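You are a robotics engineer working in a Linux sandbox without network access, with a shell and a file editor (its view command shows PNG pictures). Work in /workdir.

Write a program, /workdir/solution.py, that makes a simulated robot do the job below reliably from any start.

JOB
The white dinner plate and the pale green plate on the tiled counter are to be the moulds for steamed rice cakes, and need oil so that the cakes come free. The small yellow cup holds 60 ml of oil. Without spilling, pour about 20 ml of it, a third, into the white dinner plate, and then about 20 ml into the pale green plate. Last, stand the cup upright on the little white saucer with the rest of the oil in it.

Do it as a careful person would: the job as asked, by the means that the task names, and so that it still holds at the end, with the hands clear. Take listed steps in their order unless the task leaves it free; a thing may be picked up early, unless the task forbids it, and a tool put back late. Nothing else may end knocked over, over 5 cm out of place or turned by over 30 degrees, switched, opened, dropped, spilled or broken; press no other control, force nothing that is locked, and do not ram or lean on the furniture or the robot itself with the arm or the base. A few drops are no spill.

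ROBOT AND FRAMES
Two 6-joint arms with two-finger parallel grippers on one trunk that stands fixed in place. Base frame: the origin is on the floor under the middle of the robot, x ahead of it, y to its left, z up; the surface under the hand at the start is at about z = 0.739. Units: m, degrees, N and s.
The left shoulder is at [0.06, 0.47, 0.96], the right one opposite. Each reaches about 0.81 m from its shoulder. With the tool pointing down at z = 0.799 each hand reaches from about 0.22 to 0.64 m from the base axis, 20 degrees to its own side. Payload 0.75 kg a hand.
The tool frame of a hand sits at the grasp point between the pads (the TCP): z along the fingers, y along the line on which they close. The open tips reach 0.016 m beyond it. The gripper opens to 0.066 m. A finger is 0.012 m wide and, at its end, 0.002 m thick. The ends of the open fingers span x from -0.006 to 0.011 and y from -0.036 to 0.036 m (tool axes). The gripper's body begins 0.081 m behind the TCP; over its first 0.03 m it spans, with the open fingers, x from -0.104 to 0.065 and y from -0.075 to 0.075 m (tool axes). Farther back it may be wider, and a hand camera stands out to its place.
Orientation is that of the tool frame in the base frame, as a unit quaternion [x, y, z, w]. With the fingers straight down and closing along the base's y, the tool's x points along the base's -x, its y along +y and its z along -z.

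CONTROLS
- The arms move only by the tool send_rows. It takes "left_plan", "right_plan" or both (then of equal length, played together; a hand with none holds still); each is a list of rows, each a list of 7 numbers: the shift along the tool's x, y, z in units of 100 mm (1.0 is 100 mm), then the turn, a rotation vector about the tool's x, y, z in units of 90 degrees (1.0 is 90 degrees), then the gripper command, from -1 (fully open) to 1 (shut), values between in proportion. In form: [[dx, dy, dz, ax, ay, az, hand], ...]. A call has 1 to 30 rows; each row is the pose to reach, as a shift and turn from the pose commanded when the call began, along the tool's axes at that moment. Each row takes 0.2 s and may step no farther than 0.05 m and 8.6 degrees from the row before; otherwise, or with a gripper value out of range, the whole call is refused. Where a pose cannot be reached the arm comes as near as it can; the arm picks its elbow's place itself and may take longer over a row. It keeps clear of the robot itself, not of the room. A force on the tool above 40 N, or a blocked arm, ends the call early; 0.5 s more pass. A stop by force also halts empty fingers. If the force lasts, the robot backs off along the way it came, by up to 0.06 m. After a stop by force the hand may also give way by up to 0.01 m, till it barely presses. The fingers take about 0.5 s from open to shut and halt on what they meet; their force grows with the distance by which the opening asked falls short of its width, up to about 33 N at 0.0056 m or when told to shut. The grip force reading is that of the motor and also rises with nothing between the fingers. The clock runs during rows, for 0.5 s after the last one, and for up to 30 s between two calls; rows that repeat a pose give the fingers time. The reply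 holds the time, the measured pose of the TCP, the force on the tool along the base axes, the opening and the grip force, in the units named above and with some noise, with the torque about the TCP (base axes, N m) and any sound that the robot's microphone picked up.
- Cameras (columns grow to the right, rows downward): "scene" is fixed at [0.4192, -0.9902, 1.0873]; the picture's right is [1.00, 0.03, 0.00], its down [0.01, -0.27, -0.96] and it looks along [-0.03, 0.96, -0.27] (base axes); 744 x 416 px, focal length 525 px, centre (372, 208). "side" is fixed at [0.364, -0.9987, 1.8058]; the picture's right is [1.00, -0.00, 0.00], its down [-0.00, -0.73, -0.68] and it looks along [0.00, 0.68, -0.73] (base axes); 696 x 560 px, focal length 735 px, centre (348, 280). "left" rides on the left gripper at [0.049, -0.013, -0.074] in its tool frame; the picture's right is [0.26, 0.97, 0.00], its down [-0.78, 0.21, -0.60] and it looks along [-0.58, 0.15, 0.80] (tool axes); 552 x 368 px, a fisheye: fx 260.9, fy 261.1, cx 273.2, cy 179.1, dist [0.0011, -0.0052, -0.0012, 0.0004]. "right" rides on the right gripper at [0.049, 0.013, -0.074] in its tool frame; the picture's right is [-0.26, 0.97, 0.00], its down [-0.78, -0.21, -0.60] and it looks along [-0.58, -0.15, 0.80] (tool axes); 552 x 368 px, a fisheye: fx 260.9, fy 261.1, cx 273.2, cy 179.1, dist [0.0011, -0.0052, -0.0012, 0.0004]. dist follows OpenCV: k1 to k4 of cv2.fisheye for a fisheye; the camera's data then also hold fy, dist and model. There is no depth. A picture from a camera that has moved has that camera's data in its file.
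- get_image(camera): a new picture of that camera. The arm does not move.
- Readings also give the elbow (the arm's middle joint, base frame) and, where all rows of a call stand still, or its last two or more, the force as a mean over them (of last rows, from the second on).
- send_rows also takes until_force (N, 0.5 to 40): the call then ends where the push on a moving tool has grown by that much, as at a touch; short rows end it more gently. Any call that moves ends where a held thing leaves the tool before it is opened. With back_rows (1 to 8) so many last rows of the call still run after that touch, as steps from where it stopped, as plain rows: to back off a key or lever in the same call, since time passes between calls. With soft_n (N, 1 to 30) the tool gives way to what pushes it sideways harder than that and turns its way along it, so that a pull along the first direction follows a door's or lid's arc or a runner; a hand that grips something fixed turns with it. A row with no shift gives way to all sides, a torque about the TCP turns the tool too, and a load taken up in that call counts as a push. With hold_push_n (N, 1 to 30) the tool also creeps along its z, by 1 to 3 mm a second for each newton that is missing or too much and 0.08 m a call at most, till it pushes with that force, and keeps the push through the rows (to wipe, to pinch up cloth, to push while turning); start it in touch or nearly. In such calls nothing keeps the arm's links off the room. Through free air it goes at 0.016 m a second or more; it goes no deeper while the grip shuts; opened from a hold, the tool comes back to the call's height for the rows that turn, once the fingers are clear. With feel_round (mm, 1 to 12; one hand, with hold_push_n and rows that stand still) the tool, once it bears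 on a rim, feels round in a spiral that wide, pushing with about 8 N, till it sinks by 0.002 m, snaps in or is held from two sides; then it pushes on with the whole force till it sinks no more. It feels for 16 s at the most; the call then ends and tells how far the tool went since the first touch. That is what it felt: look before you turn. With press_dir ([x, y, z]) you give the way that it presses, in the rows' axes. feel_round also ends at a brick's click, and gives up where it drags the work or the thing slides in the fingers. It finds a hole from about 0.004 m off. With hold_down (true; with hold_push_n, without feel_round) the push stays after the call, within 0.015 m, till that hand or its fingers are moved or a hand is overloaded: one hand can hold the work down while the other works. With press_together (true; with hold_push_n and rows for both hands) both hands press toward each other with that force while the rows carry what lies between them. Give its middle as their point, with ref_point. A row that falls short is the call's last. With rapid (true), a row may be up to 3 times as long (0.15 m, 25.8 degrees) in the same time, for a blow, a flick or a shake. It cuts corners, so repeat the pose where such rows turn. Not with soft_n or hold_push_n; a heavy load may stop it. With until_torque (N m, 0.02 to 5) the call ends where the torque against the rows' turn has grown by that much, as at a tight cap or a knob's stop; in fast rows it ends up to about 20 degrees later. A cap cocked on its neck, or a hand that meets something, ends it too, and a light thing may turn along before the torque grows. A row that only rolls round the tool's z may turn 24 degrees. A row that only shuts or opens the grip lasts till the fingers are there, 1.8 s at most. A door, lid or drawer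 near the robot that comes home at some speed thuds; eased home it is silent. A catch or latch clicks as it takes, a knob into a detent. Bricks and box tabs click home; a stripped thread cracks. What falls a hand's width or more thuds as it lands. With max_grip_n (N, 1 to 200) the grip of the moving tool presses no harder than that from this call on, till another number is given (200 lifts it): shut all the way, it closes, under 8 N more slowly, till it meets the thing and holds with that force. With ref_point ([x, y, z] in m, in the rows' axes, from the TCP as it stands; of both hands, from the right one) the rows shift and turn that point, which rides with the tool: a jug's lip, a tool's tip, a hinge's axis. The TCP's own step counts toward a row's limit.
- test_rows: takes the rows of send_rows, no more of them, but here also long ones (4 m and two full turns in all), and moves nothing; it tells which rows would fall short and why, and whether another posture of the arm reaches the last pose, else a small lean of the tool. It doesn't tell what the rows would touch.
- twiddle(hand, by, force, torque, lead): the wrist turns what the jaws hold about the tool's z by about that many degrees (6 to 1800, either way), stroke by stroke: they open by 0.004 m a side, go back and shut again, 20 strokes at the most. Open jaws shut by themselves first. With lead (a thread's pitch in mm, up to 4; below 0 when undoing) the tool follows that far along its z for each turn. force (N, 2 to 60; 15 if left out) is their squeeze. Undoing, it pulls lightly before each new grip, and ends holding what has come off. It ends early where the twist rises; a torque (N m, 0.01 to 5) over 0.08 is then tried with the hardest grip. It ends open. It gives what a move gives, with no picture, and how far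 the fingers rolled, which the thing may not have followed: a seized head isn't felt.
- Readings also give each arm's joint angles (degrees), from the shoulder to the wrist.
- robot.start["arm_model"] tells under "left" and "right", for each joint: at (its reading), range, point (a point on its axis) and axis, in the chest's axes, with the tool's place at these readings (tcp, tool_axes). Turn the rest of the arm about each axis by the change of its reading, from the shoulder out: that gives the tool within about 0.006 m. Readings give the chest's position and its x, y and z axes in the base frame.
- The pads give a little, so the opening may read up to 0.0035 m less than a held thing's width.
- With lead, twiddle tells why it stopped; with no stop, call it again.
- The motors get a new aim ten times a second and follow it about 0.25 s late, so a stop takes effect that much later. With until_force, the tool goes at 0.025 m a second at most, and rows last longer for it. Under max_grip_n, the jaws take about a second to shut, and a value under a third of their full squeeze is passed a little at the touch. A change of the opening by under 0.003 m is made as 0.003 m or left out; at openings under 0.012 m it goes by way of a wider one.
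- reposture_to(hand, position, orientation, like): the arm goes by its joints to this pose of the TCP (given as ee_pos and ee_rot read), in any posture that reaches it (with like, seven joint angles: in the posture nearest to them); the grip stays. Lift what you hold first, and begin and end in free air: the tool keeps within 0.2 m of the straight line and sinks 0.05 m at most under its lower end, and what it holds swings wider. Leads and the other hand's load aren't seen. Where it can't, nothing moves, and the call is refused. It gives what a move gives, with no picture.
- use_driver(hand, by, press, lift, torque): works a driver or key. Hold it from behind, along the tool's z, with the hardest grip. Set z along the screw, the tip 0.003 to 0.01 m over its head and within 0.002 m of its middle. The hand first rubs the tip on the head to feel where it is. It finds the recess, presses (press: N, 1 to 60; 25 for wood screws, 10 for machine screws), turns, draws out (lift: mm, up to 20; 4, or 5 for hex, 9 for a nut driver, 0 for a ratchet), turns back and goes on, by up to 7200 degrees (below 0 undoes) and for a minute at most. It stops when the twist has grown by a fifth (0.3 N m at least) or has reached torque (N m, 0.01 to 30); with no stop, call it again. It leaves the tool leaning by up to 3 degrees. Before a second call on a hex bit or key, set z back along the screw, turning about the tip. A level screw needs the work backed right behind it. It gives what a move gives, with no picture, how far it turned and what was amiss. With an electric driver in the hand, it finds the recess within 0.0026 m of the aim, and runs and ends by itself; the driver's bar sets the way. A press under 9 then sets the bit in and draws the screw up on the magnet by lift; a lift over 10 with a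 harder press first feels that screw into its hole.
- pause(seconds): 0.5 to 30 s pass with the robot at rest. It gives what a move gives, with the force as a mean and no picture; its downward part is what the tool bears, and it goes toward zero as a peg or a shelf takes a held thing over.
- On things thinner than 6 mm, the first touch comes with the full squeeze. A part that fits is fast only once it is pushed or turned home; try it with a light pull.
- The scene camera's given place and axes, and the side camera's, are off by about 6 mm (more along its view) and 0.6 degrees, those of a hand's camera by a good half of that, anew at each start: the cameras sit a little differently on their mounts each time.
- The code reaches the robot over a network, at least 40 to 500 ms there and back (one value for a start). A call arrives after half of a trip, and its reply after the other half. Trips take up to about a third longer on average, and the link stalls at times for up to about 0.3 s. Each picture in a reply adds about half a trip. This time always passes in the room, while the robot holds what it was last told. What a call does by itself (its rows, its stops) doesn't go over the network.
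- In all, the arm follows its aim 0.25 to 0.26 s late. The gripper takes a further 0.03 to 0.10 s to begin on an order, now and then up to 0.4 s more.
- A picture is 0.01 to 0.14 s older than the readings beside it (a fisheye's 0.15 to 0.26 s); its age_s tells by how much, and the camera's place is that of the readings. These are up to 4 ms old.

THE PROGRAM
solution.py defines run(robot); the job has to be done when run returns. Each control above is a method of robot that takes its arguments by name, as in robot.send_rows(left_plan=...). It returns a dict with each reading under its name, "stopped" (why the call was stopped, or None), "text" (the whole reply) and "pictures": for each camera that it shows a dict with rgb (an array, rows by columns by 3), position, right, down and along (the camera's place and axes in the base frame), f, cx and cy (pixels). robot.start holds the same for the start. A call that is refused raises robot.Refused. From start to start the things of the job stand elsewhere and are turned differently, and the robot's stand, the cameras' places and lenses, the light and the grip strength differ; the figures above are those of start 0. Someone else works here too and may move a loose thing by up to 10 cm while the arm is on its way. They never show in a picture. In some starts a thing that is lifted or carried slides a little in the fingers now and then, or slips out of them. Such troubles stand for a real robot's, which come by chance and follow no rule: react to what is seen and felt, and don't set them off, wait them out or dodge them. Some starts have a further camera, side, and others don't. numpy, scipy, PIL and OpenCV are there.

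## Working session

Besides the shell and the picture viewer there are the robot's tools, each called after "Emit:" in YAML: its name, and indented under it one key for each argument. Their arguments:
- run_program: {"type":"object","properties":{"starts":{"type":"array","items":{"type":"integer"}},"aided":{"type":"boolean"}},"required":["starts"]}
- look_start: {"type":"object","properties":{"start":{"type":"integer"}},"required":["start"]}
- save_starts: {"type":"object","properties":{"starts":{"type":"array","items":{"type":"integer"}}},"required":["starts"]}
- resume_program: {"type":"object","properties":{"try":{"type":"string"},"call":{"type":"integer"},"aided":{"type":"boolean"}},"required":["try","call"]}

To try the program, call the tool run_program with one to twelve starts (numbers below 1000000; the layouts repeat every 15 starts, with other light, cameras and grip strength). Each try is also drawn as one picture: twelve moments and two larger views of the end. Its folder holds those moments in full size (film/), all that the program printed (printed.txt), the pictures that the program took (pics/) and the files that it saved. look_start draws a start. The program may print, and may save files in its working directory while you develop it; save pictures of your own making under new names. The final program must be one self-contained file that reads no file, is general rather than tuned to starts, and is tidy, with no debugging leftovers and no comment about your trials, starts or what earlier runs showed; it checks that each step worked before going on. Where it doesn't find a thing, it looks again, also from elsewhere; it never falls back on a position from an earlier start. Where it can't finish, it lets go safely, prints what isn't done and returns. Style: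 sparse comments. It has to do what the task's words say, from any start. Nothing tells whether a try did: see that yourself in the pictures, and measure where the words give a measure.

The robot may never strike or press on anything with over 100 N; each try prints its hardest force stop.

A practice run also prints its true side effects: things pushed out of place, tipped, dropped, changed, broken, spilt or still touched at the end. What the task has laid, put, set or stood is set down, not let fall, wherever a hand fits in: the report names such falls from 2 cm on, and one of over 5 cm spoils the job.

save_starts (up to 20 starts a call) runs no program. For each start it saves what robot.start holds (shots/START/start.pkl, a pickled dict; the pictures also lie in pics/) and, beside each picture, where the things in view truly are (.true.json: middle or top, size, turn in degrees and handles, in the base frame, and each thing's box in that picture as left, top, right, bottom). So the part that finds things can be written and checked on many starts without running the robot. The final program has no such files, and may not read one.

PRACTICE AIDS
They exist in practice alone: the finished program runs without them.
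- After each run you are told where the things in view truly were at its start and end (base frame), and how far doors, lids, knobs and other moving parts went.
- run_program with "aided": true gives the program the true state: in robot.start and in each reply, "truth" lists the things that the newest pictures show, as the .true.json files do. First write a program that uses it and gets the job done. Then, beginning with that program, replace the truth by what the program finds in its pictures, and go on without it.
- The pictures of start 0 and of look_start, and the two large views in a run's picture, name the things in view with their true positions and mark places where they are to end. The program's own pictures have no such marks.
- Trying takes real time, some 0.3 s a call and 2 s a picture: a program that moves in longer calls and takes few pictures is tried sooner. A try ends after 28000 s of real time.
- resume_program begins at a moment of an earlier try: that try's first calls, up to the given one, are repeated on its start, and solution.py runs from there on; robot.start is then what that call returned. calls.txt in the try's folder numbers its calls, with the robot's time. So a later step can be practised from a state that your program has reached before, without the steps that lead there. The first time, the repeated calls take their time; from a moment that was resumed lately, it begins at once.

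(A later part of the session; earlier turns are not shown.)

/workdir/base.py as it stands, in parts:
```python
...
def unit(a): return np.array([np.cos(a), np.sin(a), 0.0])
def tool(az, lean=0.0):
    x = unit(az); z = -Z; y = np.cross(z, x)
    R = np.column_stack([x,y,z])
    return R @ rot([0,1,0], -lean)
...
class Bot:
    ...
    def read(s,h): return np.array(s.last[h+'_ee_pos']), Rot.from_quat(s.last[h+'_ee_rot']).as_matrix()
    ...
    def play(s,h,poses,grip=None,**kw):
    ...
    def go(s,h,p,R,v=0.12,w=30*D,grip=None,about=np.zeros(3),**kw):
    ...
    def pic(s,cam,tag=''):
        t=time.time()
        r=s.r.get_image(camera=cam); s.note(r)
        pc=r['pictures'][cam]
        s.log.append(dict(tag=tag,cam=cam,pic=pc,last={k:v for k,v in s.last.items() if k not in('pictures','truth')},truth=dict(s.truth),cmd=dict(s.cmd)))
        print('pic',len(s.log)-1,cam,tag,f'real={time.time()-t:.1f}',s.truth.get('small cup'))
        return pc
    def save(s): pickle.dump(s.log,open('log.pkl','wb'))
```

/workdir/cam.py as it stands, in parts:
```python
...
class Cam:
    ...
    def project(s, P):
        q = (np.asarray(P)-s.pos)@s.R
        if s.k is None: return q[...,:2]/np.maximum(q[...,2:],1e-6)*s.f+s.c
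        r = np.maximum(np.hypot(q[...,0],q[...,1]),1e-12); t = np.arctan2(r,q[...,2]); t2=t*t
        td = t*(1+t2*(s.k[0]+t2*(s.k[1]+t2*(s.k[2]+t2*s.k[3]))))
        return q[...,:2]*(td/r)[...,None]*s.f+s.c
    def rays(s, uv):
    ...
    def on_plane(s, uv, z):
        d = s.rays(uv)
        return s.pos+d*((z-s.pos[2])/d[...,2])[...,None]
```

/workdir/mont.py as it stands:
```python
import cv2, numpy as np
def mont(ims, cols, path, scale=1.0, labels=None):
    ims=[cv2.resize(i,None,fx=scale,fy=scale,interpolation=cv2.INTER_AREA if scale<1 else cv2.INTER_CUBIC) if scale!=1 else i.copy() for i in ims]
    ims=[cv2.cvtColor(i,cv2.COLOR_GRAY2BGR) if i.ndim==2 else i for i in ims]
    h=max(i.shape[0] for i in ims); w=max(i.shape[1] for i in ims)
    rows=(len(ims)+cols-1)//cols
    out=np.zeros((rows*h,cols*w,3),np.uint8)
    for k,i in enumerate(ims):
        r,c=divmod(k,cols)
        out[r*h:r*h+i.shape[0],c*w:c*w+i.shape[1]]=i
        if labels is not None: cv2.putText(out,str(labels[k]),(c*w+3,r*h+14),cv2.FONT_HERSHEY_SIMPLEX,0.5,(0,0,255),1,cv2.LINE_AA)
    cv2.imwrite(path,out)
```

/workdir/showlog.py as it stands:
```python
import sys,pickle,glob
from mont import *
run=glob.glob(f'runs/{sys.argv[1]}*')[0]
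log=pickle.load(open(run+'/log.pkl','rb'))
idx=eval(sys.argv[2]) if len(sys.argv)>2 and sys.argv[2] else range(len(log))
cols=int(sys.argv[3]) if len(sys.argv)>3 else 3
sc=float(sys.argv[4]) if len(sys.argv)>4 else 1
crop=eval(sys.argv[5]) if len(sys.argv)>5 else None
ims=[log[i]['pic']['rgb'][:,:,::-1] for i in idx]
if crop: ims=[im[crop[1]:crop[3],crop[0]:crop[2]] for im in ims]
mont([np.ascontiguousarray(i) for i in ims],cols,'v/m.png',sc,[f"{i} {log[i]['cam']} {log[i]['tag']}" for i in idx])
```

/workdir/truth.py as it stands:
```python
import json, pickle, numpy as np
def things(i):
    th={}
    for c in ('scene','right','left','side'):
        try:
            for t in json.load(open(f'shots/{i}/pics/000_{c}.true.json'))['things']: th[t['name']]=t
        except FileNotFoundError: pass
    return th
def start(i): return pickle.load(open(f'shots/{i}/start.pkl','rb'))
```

View /workdir/v/m.png

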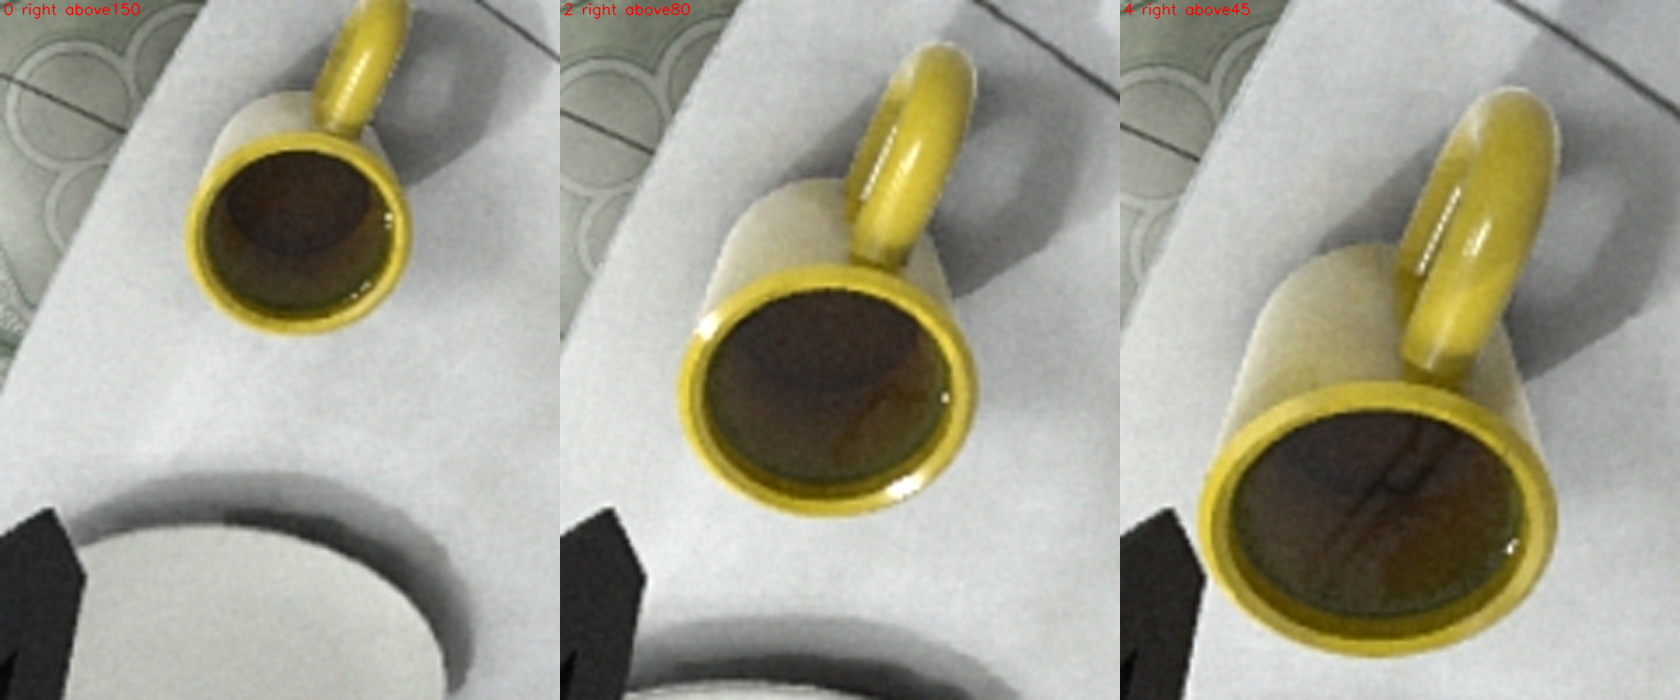

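```bash
cd /workdir; cat > t1.py <<'E'
from base import *
exec(open('cam.py').read())
from scipy.optimize import least_squares
log=pickle.load(open('runs/003_start0/log.pkl','rb'))
pts={0:[(186,235),(410,235),(297,132),(297,335)],2:[(678-560,392),(977-560,392),(828-560,266),(828-560,517)],4:[(1200-1120,520),(1557-1120,520),(1380-1120,382),(1380-1120,657)]}
for i,p in pts.items():
    uv=np.array(p)/3.5+[170,0]-0.36
    c=Cam(log[i]['pic'])
    def res(x): 
        P=c.on_plane(uv,x[2]); return np.linalg.norm(P[:,:2]-x[:2],axis=1)-0.0255
    x=least_squares(res,[0.337,-0.14,0.792]).x
    l=log[i]['last']; R=Rot.from_quat(l['right_ee_rot']).as_matrix(); p=np.array(l['right_ee_pos'])
    print(i,x,res(x)*1e3, 'in tool',R.T@(x-p), 'cam in tool',R.T@(c.pos-p))
    for uv in ((186,146),(351,104)):
        d=R.T@c.rays(np.array(uv,float)); o=R.T@(c.pos-p)
        print('   tip',o+d*(0.016-o[2])/d[2])
E
python3 t1.py
```

```text
0 [ 0.30091543 -0.06642023  0.9913    ] [5.73499581e-11 5.69613801e-11 5.68572966e-11 5.75095527e-11] in tool [ 0.06497851  0.03125059 -0.07768293] cam in tool [ 0.04844164  0.01215745 -0.0741852 ]
   tip [ 0.00919501 -0.03505827  0.016     ]
   tip [0.00990513 0.03205503 0.016     ]
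2 [ 0.30800548 -0.06186658  0.9249    ] [1.27359928e-10 1.13967863e-10 1.13842963e-10 1.29018324e-10] in tool [ 0.06090299  0.0341896  -0.07605554] cam in tool [ 0.04845552  0.0120589  -0.07370119]
   tip [ 0.00935535 -0.03479427  0.016     ]
   tip [0.01004688 0.03195868 0.016     ]
4 [ 0.34118217 -0.16261309  0.79454761] [-0.31924446 -0.32339414  0.35957524  0.26709685] in tool [-0.0112894  -0.01850871  0.03544802] cam in tool [ 0.04850784  0.01220851 -0.07411938]
   tip [ 0.00919344 -0.0348977   0.016     ]
   tip [0.00995157 0.03217387 0.016     ]
```

```bash
cd /workdir; cat > exp1.py <<'E'
def run(robot):
    b=Bot(robot)
    try: body(b,robot)
    finally: b.save()
def body(b,robot):
    h='right'
    cup=b.truth['small cup']; c=np.array(cup['centre']); hy=cup['yaw']*D
    lean=12*D
    R=tool(hy+35*D,lean)
    g=np.array([0.341,-0.1626,0.7945-0.018])-np.array([0.003,0.003,0.006])
    b.go(h,g+Z*0.12,R)
    b.go(h,g+Z*0.04,R); b.pic(h,'above40')
    b.go(h,g,R,v=0.05); b.pic(h,'down'); b.pic('scene')
    b.play(h,[b.cmd[h]]*6,grip=1,max_grip_n=20); b.pic(h,'shut')
    b.go(h,g+Z*0.06,R,v=0.05); b.pic(h,'lifted'); b.pic('scene')
    az=120*D
    R2=tool(az,lean)
    lip=R2.T@(-unit(az)*0.025+Z*0.018)
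    tgt=np.array([0.422,-0.357-0.015,0.739+0.095])+unit(az)*0.02
    b.go(h,tgt-R2@lip,R2,v=0.06,w=15*D); b.pic(h,'over'); b.pic('scene')
    for a in (10,20,30,40):
        Ra=tool(az,lean-a*D)
        b.go(h,tgt-Z*0.0005*a-Ra@lip,Ra,w=8*D,about=lip); b.pic(h,f'tilt{a}'); 
        if a>=30: b.pic('scene')
        robot.pause(seconds=3); b.pic(h,f'tilt{a} later')
    b.pic('scene'); b.pic('side')
    b.go(h,tgt-R2@lip,R2,w=15*D,about=lip); b.pic(h,'back'); b.pic('side')
    print(b.truth)
E
cat base.py exp1.py > solution.py
```

```text
(no output)
```

Emit:
run_program:
  starts: [0]
  aided: true

```text
start 0: the program ran to its end; ended at 48 s after 37 calls; force stops 0; side effects: yellow cup is still touched; picture: runs/004_start0/film.png
truly, at the start (base frame, m): small cup middle [0.337, -0.14, 0.767], turned 101.0 degrees; dinner plate middle [0.422, -0.357, 0.749], turned 127.0 degrees; cake plate middle [0.422, 0.204, 0.75], turned -81.0 degrees; dipping saucer middle [0.608, -0.127, 0.75], turned -36.0 degrees; plastic colander middle [0.666, 0.17, 0.774], turned -90.0 degrees; bag of garlic middle [0.689, 0.272, 1.16], turned -90.0 degrees; steel dipper middle [0.752, -0.188, 1.262], turned 0.0 degrees; hand towel middle [0.762, -0.281, 1.187], its own corners [[0.739, -0.235, 1.139], [0.756, -0.346, 1.051], [0.766, -0.278, 1.367], [0.781, -0.236, 1.13]], 19% lying open
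truly, at the end (base frame, m): small cup middle [0.399, -0.313, 0.8], turned 85.0 degrees; dinner plate middle [0.422, -0.357, 0.749], turned 127.0 degrees; cake plate middle [0.422, 0.204, 0.75], turned -81.0 degrees; dipping saucer middle [0.608, -0.127, 0.75], turned -36.0 degrees; dish rag middle [0.692, -0.372, 0.763], its own corners [[0.717, -0.283, 0.742], [0.711, -0.419, 0.742], [0.731, -0.432, 0.844], [0.581, -0.3, 0.743]], 43% lying open; plastic colander middle [0.666, 0.17, 0.774], turned -90.0 degrees; bag of garlic middle [0.689, 0.272, 1.16], turned -90.0 degrees; kitchen tap lever middle [0.679, -0.627, 0.788], turned to 0.0 degrees (shut 0.0, open 50.0); plastic spoon middle [0.6, -0.714, 0.66], turned 88.0 degrees
truly, parts that move: kitchen tap lever turns from 0 (shut) to 50 (open) degrees: 0 at the start, 0 to 0 on the way, 0 at the end
.055], 'yaw': 85.0, 'tilt': 2, 'foot_top_z': [0.771, 0.829], 'handles': [[0.402, -0.276, 0.803]]}
pic 21 side  real=2.5 {'name': 'small cup', 'centre': [0.399, -0.313, 0.8], 'size': [0.089, 0.051, 0.055], 'yaw': 85.0, 'tilt': 2, 'foot_top_z': [0.771, 0.829], 'handles': [[0.402, -0.276, 0.803]]}
{'small cup': {'name': 'small cup', 'centre': [0.399, -0.313, 0.8], 'size': [0.089, 0.051, 0.055], 'yaw': 85.0, 'tilt': 2, 'foot_top_z': [0.771, 0.829], 'handles': [[0.402, -0.276, 0.803]]}, 'dinner plate': {'name': 'dinner plate', 'centre': [0.422, -0.357, 0.749], 'size': [0.192, 0.192, 0.021], 'yaw': 127.0, 'tilt': 0, 'foot_top_z': [0.739, 0.76]}, 'cake plate': {'name': 'cake plate', 'centre': [0.422, 0.204, 0.75], 'size': [0.16, 0.16, 0.023], 'yaw': -81.0, 'tilt': 0, 'foot_top_z': [0.739, 0.762]}, 'dipping saucer': {'name': 'dipping saucer', 'centre': [0.608, -0.127, 0.75], 'size': [0.09, 0.09, 0.022], 'yaw': -36.0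, 'tilt': 0, 'foot_top_z': [0.739, 0.761]}, 'plastic colander': {'name': 'plastic colander', 'centre': [0.666, 0.17, 0.774], 'size': [0.216, 0.216, 0.069], 'yaw': -90.0, 'tilt': 180, 'foot_top_z': [0.739, 0.809]}, 'bag of garlic': {'name': 'bag of garlic', 'centre': [0.689, 0.272, 1.16], 'size': [0.198, 0.127, 0.353], 'yaw': -90.0, 'tilt': 0, 'foot_top_z': [0.983, 1.338]}, 'steel dipper': {'name': 'steel dipper', 'centre': [0.752, -0.188, 1.262], 'size': [0.256, 0.099, 0.139], 'yaw': 0.0, 'tilt': 56, 'foot_top_z': [1.117, 1.406]}, 'hand towel': {'name': 'hand towel', 'centre': [0.762, -0.281, 1.187], 'corners': [[0.758, -0.344, 1.079], [0.775, -0.23, 1.128], [0.723, -0.246, 1.14], [0.748, -0.352, 1.066]], 'top_z': 1.367, 'own_corners': [[0.739, -0.235, 1.139], [0.756, -0.346, 1.051], [0.766, -0.278, 1.367], [0.781, -0.236, 1.13]], 'lies_open': 0.19}, 'dish rag': {'name': 'dish rag', 'centre': [0.692, -0.372, 0.763], 'corners': [[0.764, -0.396, 0.776], [0.581, -0.3, 0.743], [0.588, -0.347, 0.753], [0.739, -0.437, 0.763]], 'top_z': 0.844, 'own_corners': [[0.717, -0.283, 0.742], [0.711, -0.419, 0.742], [0.731, -0.432, 0.844], [0.581, -0.3, 0.743]], 'lies_open': 0.43}, 'kitchen tap lever': {'name': 'kitchen tap lever', 'centre': [0.679, -0.627, 0.788], 'handles': [[0.67, -0.667, 0.814]], 'moves': 'turns', 'axis': [1.0, 0.0, 0.0], 'pivot': [0.688, -0.617, 0.781], 'now': 0.0, 'shut_open': [0.0, 50.0]}, 'plastic spoon': {'name': 'plastic spoon', 'centre': [0.6, -0.714, 0.66], 'size': [0.19, 0.036, 0.01], 'yaw': 88.0, 'tilt': 47, 'foot_top_z': [0.587, 0.734]}}
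```

```bash
cd /workdir; sed -e "s/'name': 'small cup', //; s/'size': [^]]*\], //" runs/004_start0/printed.txt | head -n -1 | cut -c1-200; python3 showlog.py 004 "[0,1,3,4,6,8,10,12,14,15,17,20]" 4 0.8
```

```text
move right n=12 real=6.0 err mm [ 2.  -0.9  5.5] deg [ 0.6 -0.4 -0.1] q [53.0, 17.4, 0.0, 99.7, -13.2, 64.3, 103.1] w 0.066 0.0 F [-0.4, -1.3, 4.6] {'t': 3.0}
move right n=6 real=3.9 err mm [3.4 2.4 6.4] deg [ 0.8 -0.6 -0.2] q [53.1, 26.0, 0.0, 103.5, -15.2, 52.0, 107.0] w 0.066 0.0 F [2.6, 1.9, 6.9] {'t': 4.7}
pic 0 right above40 real=1.8 {'centre': [0.337, -0.14, 0.767], 'yaw': 101.0, 'tilt': 0, 'foot_top_z': [0.739, 0.794], 'handles': [[0.33, -0.103, 0.77]]}
move right n=7 real=5.4 err mm [3.8 2.8 5.8] deg [ 0.6 -0.7 -0.2] q [53.1, 31.3, 0.0, 104.1, -16.6, 46.4, 109.1] w 0.066 0.0 F [2.3, 2.7, 5.7] {'t': 6.8}
pic 1 right down real=2.1 {'centre': [0.337, -0.14, 0.767], 'yaw': 101.0, 'tilt': 0, 'foot_top_z': [0.739, 0.794], 'handles': [[0.33, -0.103, 0.77]]}
pic 2 scene  real=1.0 {'centre': [0.337, -0.14, 0.767], 'yaw': 101.0, 'tilt': 0, 'foot_top_z': [0.739, 0.794], 'handles': [[0.33, -0.103, 0.77]]}
move right n=6 real=9.9 err mm [3.8 2.3 4.8] deg [ 0.4 -0.8 -0.1] q [53.3, 31.4, 0.0, 104.2, -17.0, 46.4, 109.4] w 0.0496 19.2 F [1.9, 0.8, 5.6] {'t': 9.3}
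pic 3 right shut real=2.1 {'centre': [0.336, -0.141, 0.767], 'yaw': 100.0, 'tilt': 0, 'foot_top_z': [0.739, 0.794], 'handles': [[0.329, -0.105, 0.77]]}
move right n=10 real=14.3 err mm [ -2.4  -5.5 -13.7] deg [-1.9  0.8 -0.2] q [53.3, 26.1, 0.0, 103.5, -15.1, 54.8, 106.5] w 0.0496 18.1 F [0.0, -2.1, -11.5] {'t': 12.0}
pic 4 right lifted real=2.7 {'centre': [0.33, -0.15, 0.808], 'yaw': 100.0, 'tilt': 2, 'foot_top_z': [0.778, 0.837], 'handles': [[0.323, -0.113, 0.81]]}
pic 5 scene  real=1.5 {'centre': [0.33, -0.15, 0.808], 'yaw': 100.0, 'tilt': 2, 'foot_top_z': [0.778, 0.837], 'handles': [[0.323, -0.113, 0.81]]}
move right n=24 real=30.7 err mm [-1.7  1.3 -7.3] deg [-0.4  1.1  0. ] q [28.6, 20.0, 0.0, 116.4, -16.5, 45.7, 100.2] w 0.0495 18.5 F [12.5, 7.6, -7.7] {'t': 17.5}
pic 6 right over real=3.9 {'centre': [0.398, -0.312, 0.799], 'yaw': 85.0, 'tilt': 2, 'foot_top_z': [0.77, 0.828], 'handles': [[0.401, -0.275, 0.801]]}
pic 7 scene  real=1.2 {'centre': [0.398, -0.312, 0.799], 'yaw': 85.0, 'tilt': 2, 'foot_top_z': [0.77, 0.828], 'handles': [[0.401, -0.275, 0.801]]}
move right n=10 real=15.6 err mm [-5.2  0.1 -8.3] deg [-0.4  1.4  0.2] q [23.7, 19.6, 0.0, 116.4, -2.4, 45.3, 85.1] w 0.0495 18.8 F [-4.0, 0.2, -10.1] {'t': 20.3}
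pic 8 right tilt10 real=1.9 {'centre': [0.394, -0.311, 0.8], 'yaw': 85.0, 'tilt': 8, 'foot_top_z': [0.766, 0.834], 'handles': [[0.398, -0.274, 0.808]]}
pic 9 right tilt10 later real=3.1 {'centre': [0.396, -0.31, 0.802], 'yaw': 85.0, 'tilt': 8, 'foot_top_z': [0.767, 0.836], 'handles': [[0.399, -0.274, 0.809]]}
move right n=10 real=16.4 err mm [-2.   1.6 -2.1] deg [-0.  -0.1  0.2] q [18.7, 19.5, 0.0, 115.4, 10.8, 47.3, 71.0] w 0.0495 18.6 F [-5.1, -0.9, -2.6] {'t': 26.6}
pic 10 right tilt20 real=2.0 {'centre': [0.397, -0.308, 0.809], 'yaw': 84.0, 'tilt': 17, 'foot_top_z': [0.768, 0.85], 'handles': [[0.402, -0.273, 0.822]]}
pic 11 right tilt20 later real=2.6 {'centre': [0.398, -0.308, 0.81], 'yaw': 84.0, 'tilt': 17, 'foot_top_z': [0.769, 0.851], 'handles': [[0.402, -0.273, 0.822]]}
move right n=10 real=20.0 err mm [-2.1  2.4  1.9] deg [ 0.2 -0.1  0.2] q [13.9, 21.0, 0.0, 113.7, 22.3, 52.5, 58.7] w 0.0495 18.5 F [-13.5, -2.2, 0.6] {'t': 32.8}
pic 12 right tilt30 real=2.6 {'centre': [0.397, -0.307, 0.816], 'yaw': 82.0, 'tilt': 26, 'foot_top_z': [0.768, 0.863], 'handles': [[0.403, -0.274, 0.833]]}
pic 13 scene  real=2.1 {'centre': [0.397, -0.307, 0.816], 'yaw': 82.0, 'tilt': 26, 'foot_top_z': [0.768, 0.863], 'handles': [[0.403, -0.274, 0.833]]}
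pic 14 right tilt30 later real=1.9 {'centre': [0.399, -0.307, 0.817], 'yaw': 82.0, 'tilt': 26, 'foot_top_z': [0.769, 0.864], 'handles': [[0.404, -0.274, 0.834]]}
move right n=10 real=15.8 err mm [-1.9  1.9  2.2] deg [ 0.2 -0.1  0.1] q [9.2, 24.2, 0.0, 111.6, 31.1, 58.9, 49.3] w 0.0495 17.9 F [-12.7, -1.5, 1.5] {'t': 39.2}
pic 15 right tilt40 real=3.1 {'centre': [0.398, -0.308, 0.818], 'yaw': 79.0, 'tilt': 36, 'foot_top_z': [0.766, 0.871], 'handles': [[0.405, -0.278, 0.84]]}
pic 16 scene  real=2.0 {'centre': [0.398, -0.308, 0.818], 'yaw': 79.0, 'tilt': 36, 'foot_top_z': [0.766, 0.871], 'handles': [[0.405, -0.278, 0.84]]}
pic 17 right tilt40 later real=2.0 {'centre': [0.399, -0.308, 0.819], 'yaw': 79.0, 'tilt': 36, 'foot_top_z': [0.766, 0.871], 'handles': [[0.406, -0.278, 0.84]]}
pic 18 scene  real=1.7 {'centre': [0.399, -0.308, 0.819], 'yaw': 79.0, 'tilt': 36, 'foot_top_z': [0.766, 0.871], 'handles': [[0.406, -0.278, 0.84]]}
pic 19 side  real=1.9 {'centre': [0.399, -0.308, 0.819], 'yaw': 79.0, 'tilt': 36, 'foot_top_z': [0.766, 0.871], 'handles': [[0.406, -0.278, 0.84]]}
move right n=21 real=29.6 err mm [-1.3  0.2 -6.5] deg [ 0.1  1.  -0. ] q [28.3, 19.7, 0.0, 116.7, -16.2, 45.2, 99.8] w 0.0495 18.3 F [11.7, 5.2, -6.2] {'t': 47.9}
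pic 20 right back real=2.8 {'centre': [0.399, -0.313, 0.8], 'yaw': 85.0, 'tilt': 2, 'foot_top_z': [0.771, 0.829], 'handles': [[0.402, -0.276, 0.803]]}
pic 21 side  real=2.5 {'centre': [0.399, -0.313, 0.8], 'yaw': 85.0, 'tilt': 2, 'foot_top_z': [0.771, 0.829], 'handles': [[0.402, -0.276, 0.803]]}
```

View /workdir/v/m.png

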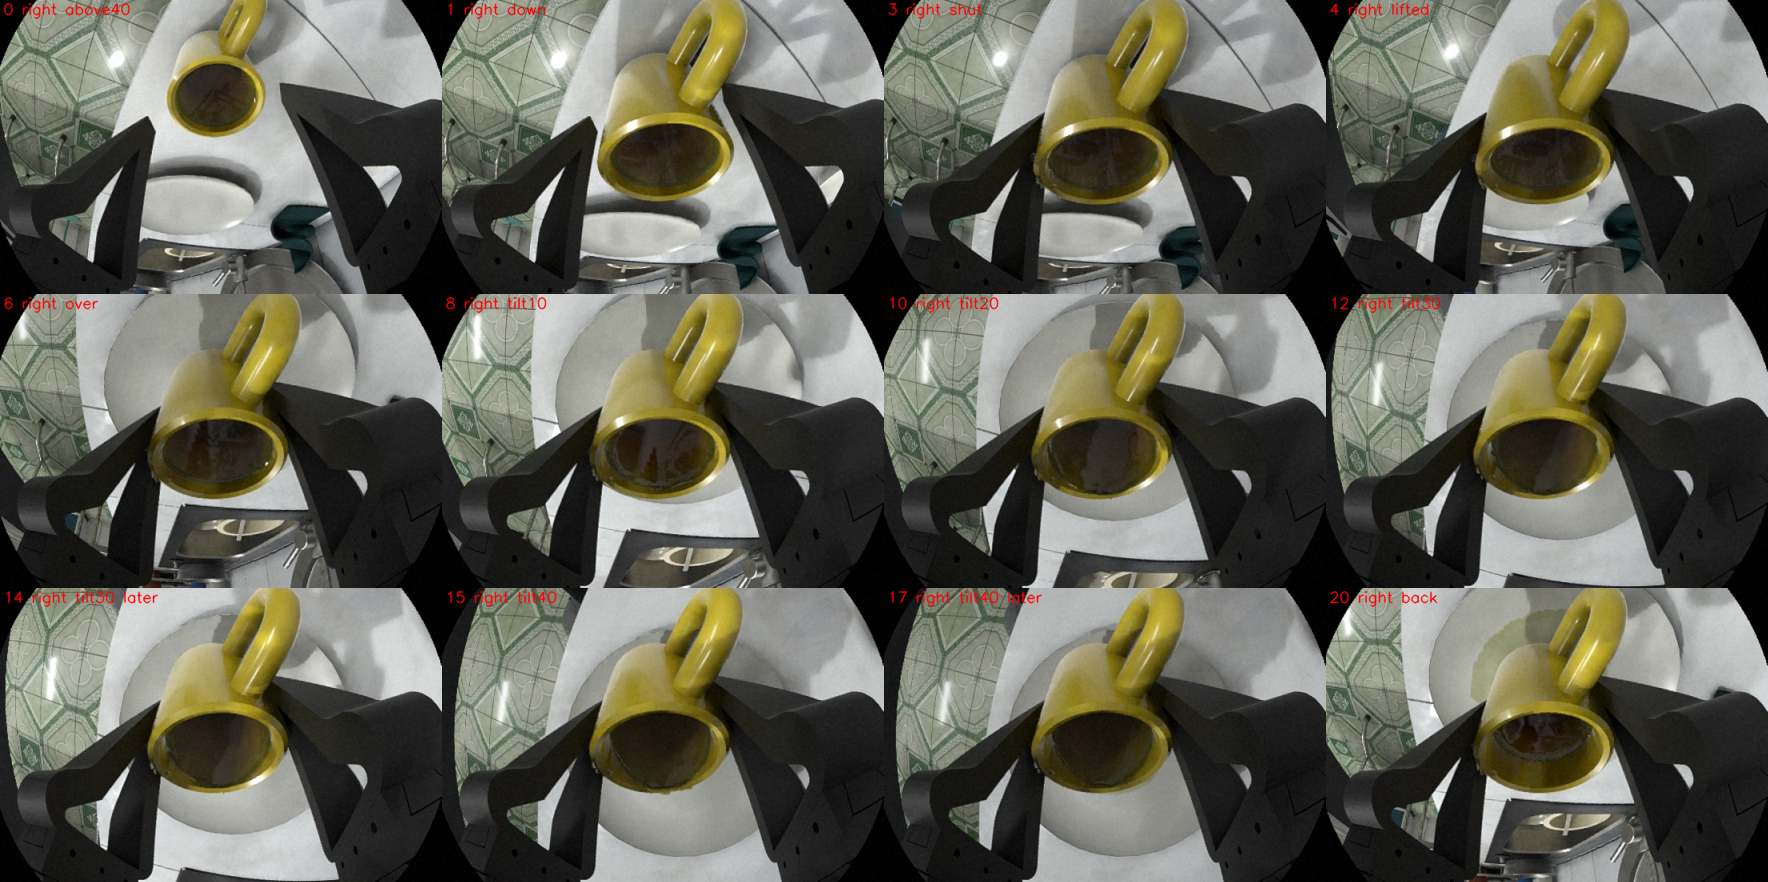

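```bash
cd /workdir; python3 showlog.py 004 "[1,3,4,8,10,12,15,17,20]" 3 3.2 "(180,130,370,270)"; cp v/m.png v/m1.png;  python3 showlog.py 004 "[16,18,19,21]" 2 2.2 "(230,200,560,500)"
```

```text
(no output)
```

View /workdir/v/m1.png

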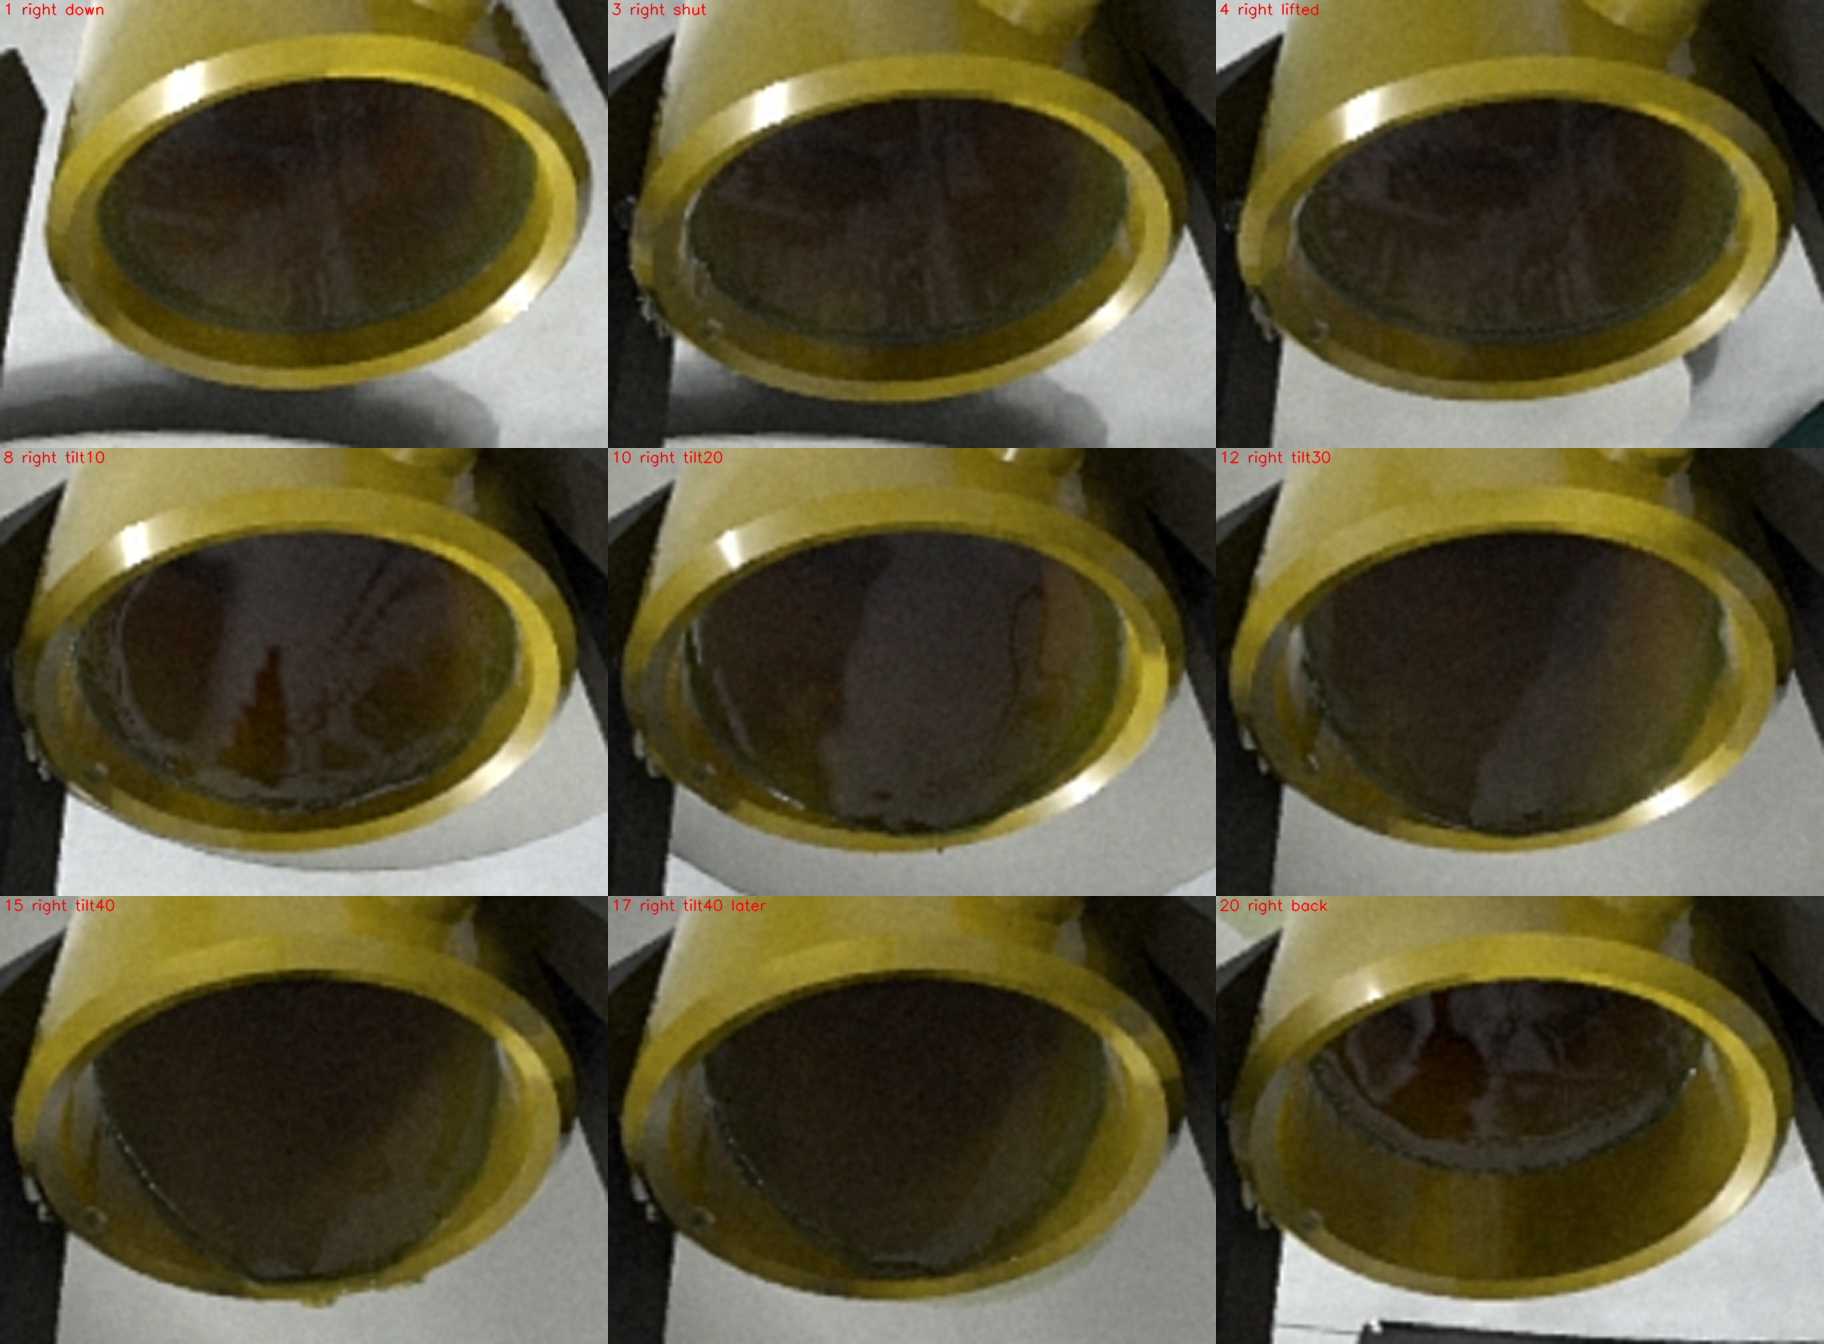

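View /workdir/v/m.png

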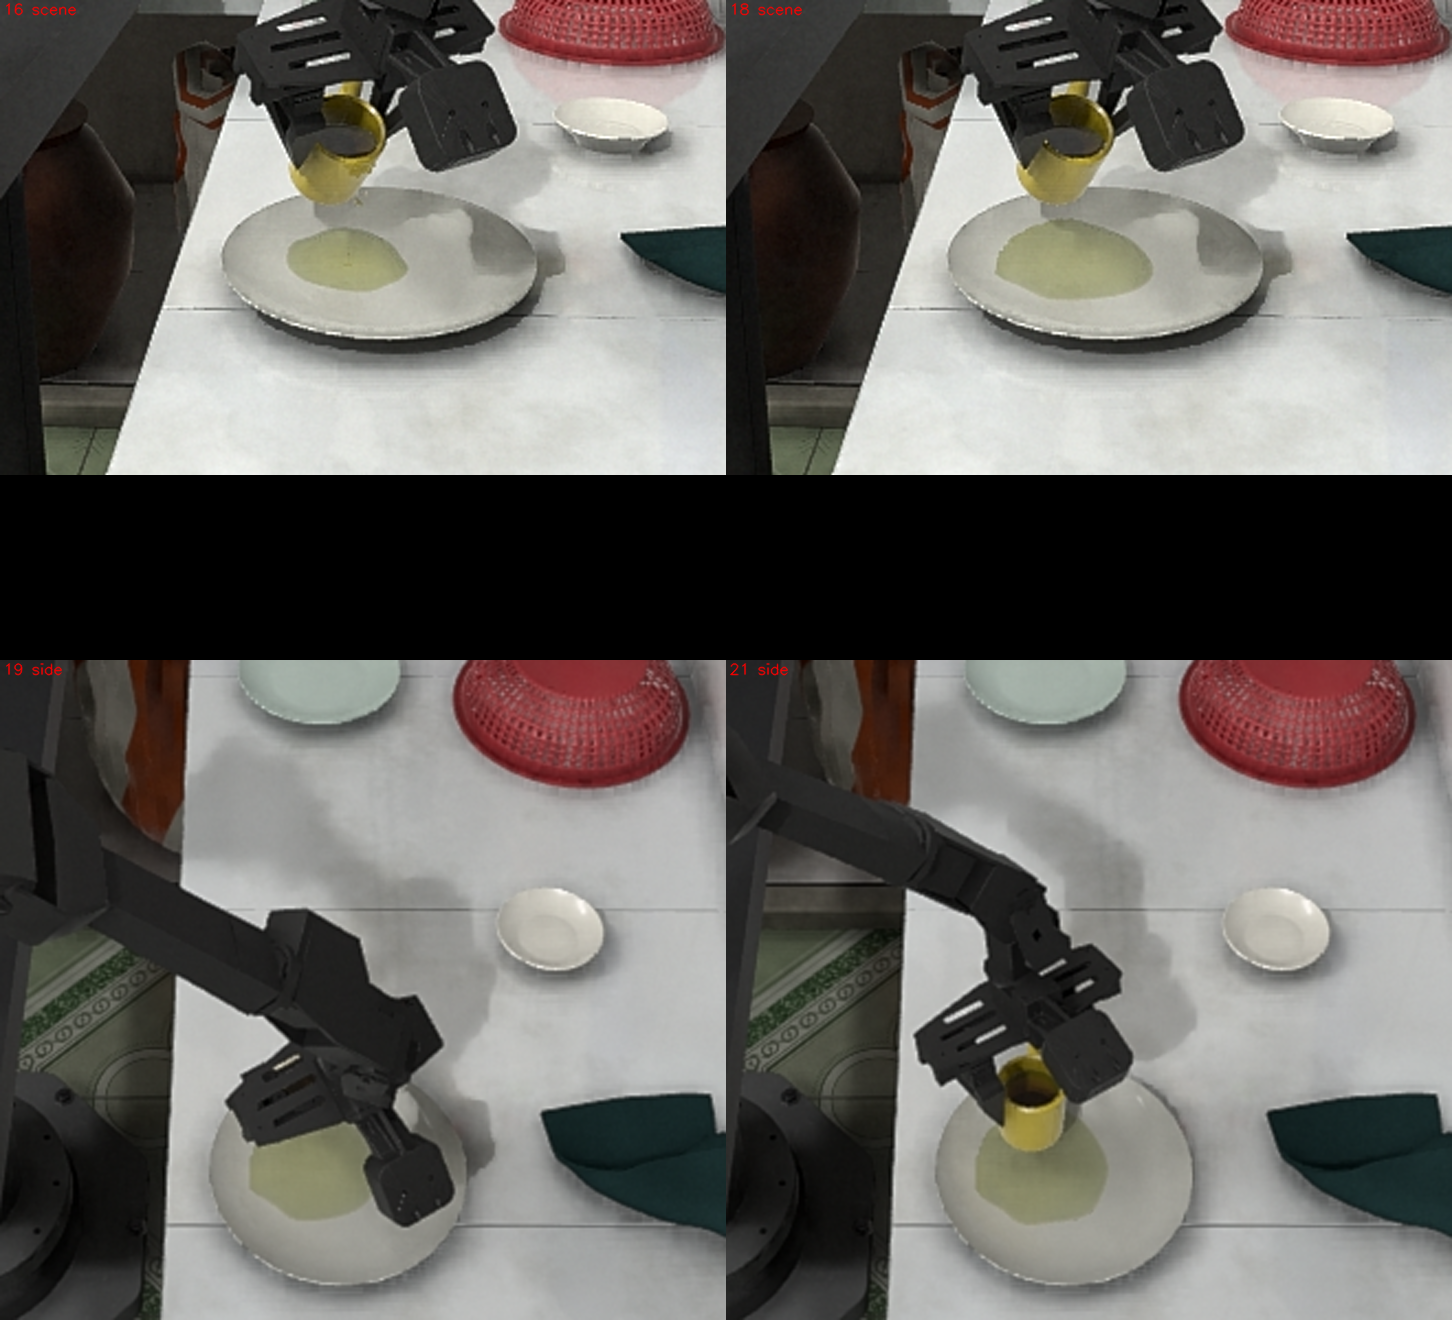

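```bash
cd /workdir; cat > t2.py <<'E'
from base import *
from truth import *
from mont import *
exec(open('cam.py').read())
ims=[];lab=[]
for i in (0,6,8,11,12,13):
    s=start(i); th=things(i)
    for cn in ('right','left','scene'):
        c=Cam(s['pictures'][cn])
        xs=np.arange(0.22,0.82,0.002); ys=np.arange(-0.5,0.5,0.002)
        X,Y=np.meshgrid(xs[::-1],ys[::-1],indexing='ij')
        uv=c.project(np.dstack([X,Y,np.full_like(X,0.76)])).astype(np.float32)
        im=cv2.remap(c.rgb,uv[...,0],uv[...,1],cv2.INTER_CUBIC)[:,:,::-1].copy()
        for n in ('dinner plate','cake plate','dipping saucer','small cup'):
            p=th[n]['centre']; cv2.drawMarker(im,(int((ys[-1]-p[1])/0.002),int((xs[-1]-p[0])/0.002)),(0,0,255),0,6)
        ims.append(im); lab.append(f'{i}{cn}')
mont(ims,3,'v/m.png',1,lab)
E
python3 t2.py
```

```text
(no output)
```

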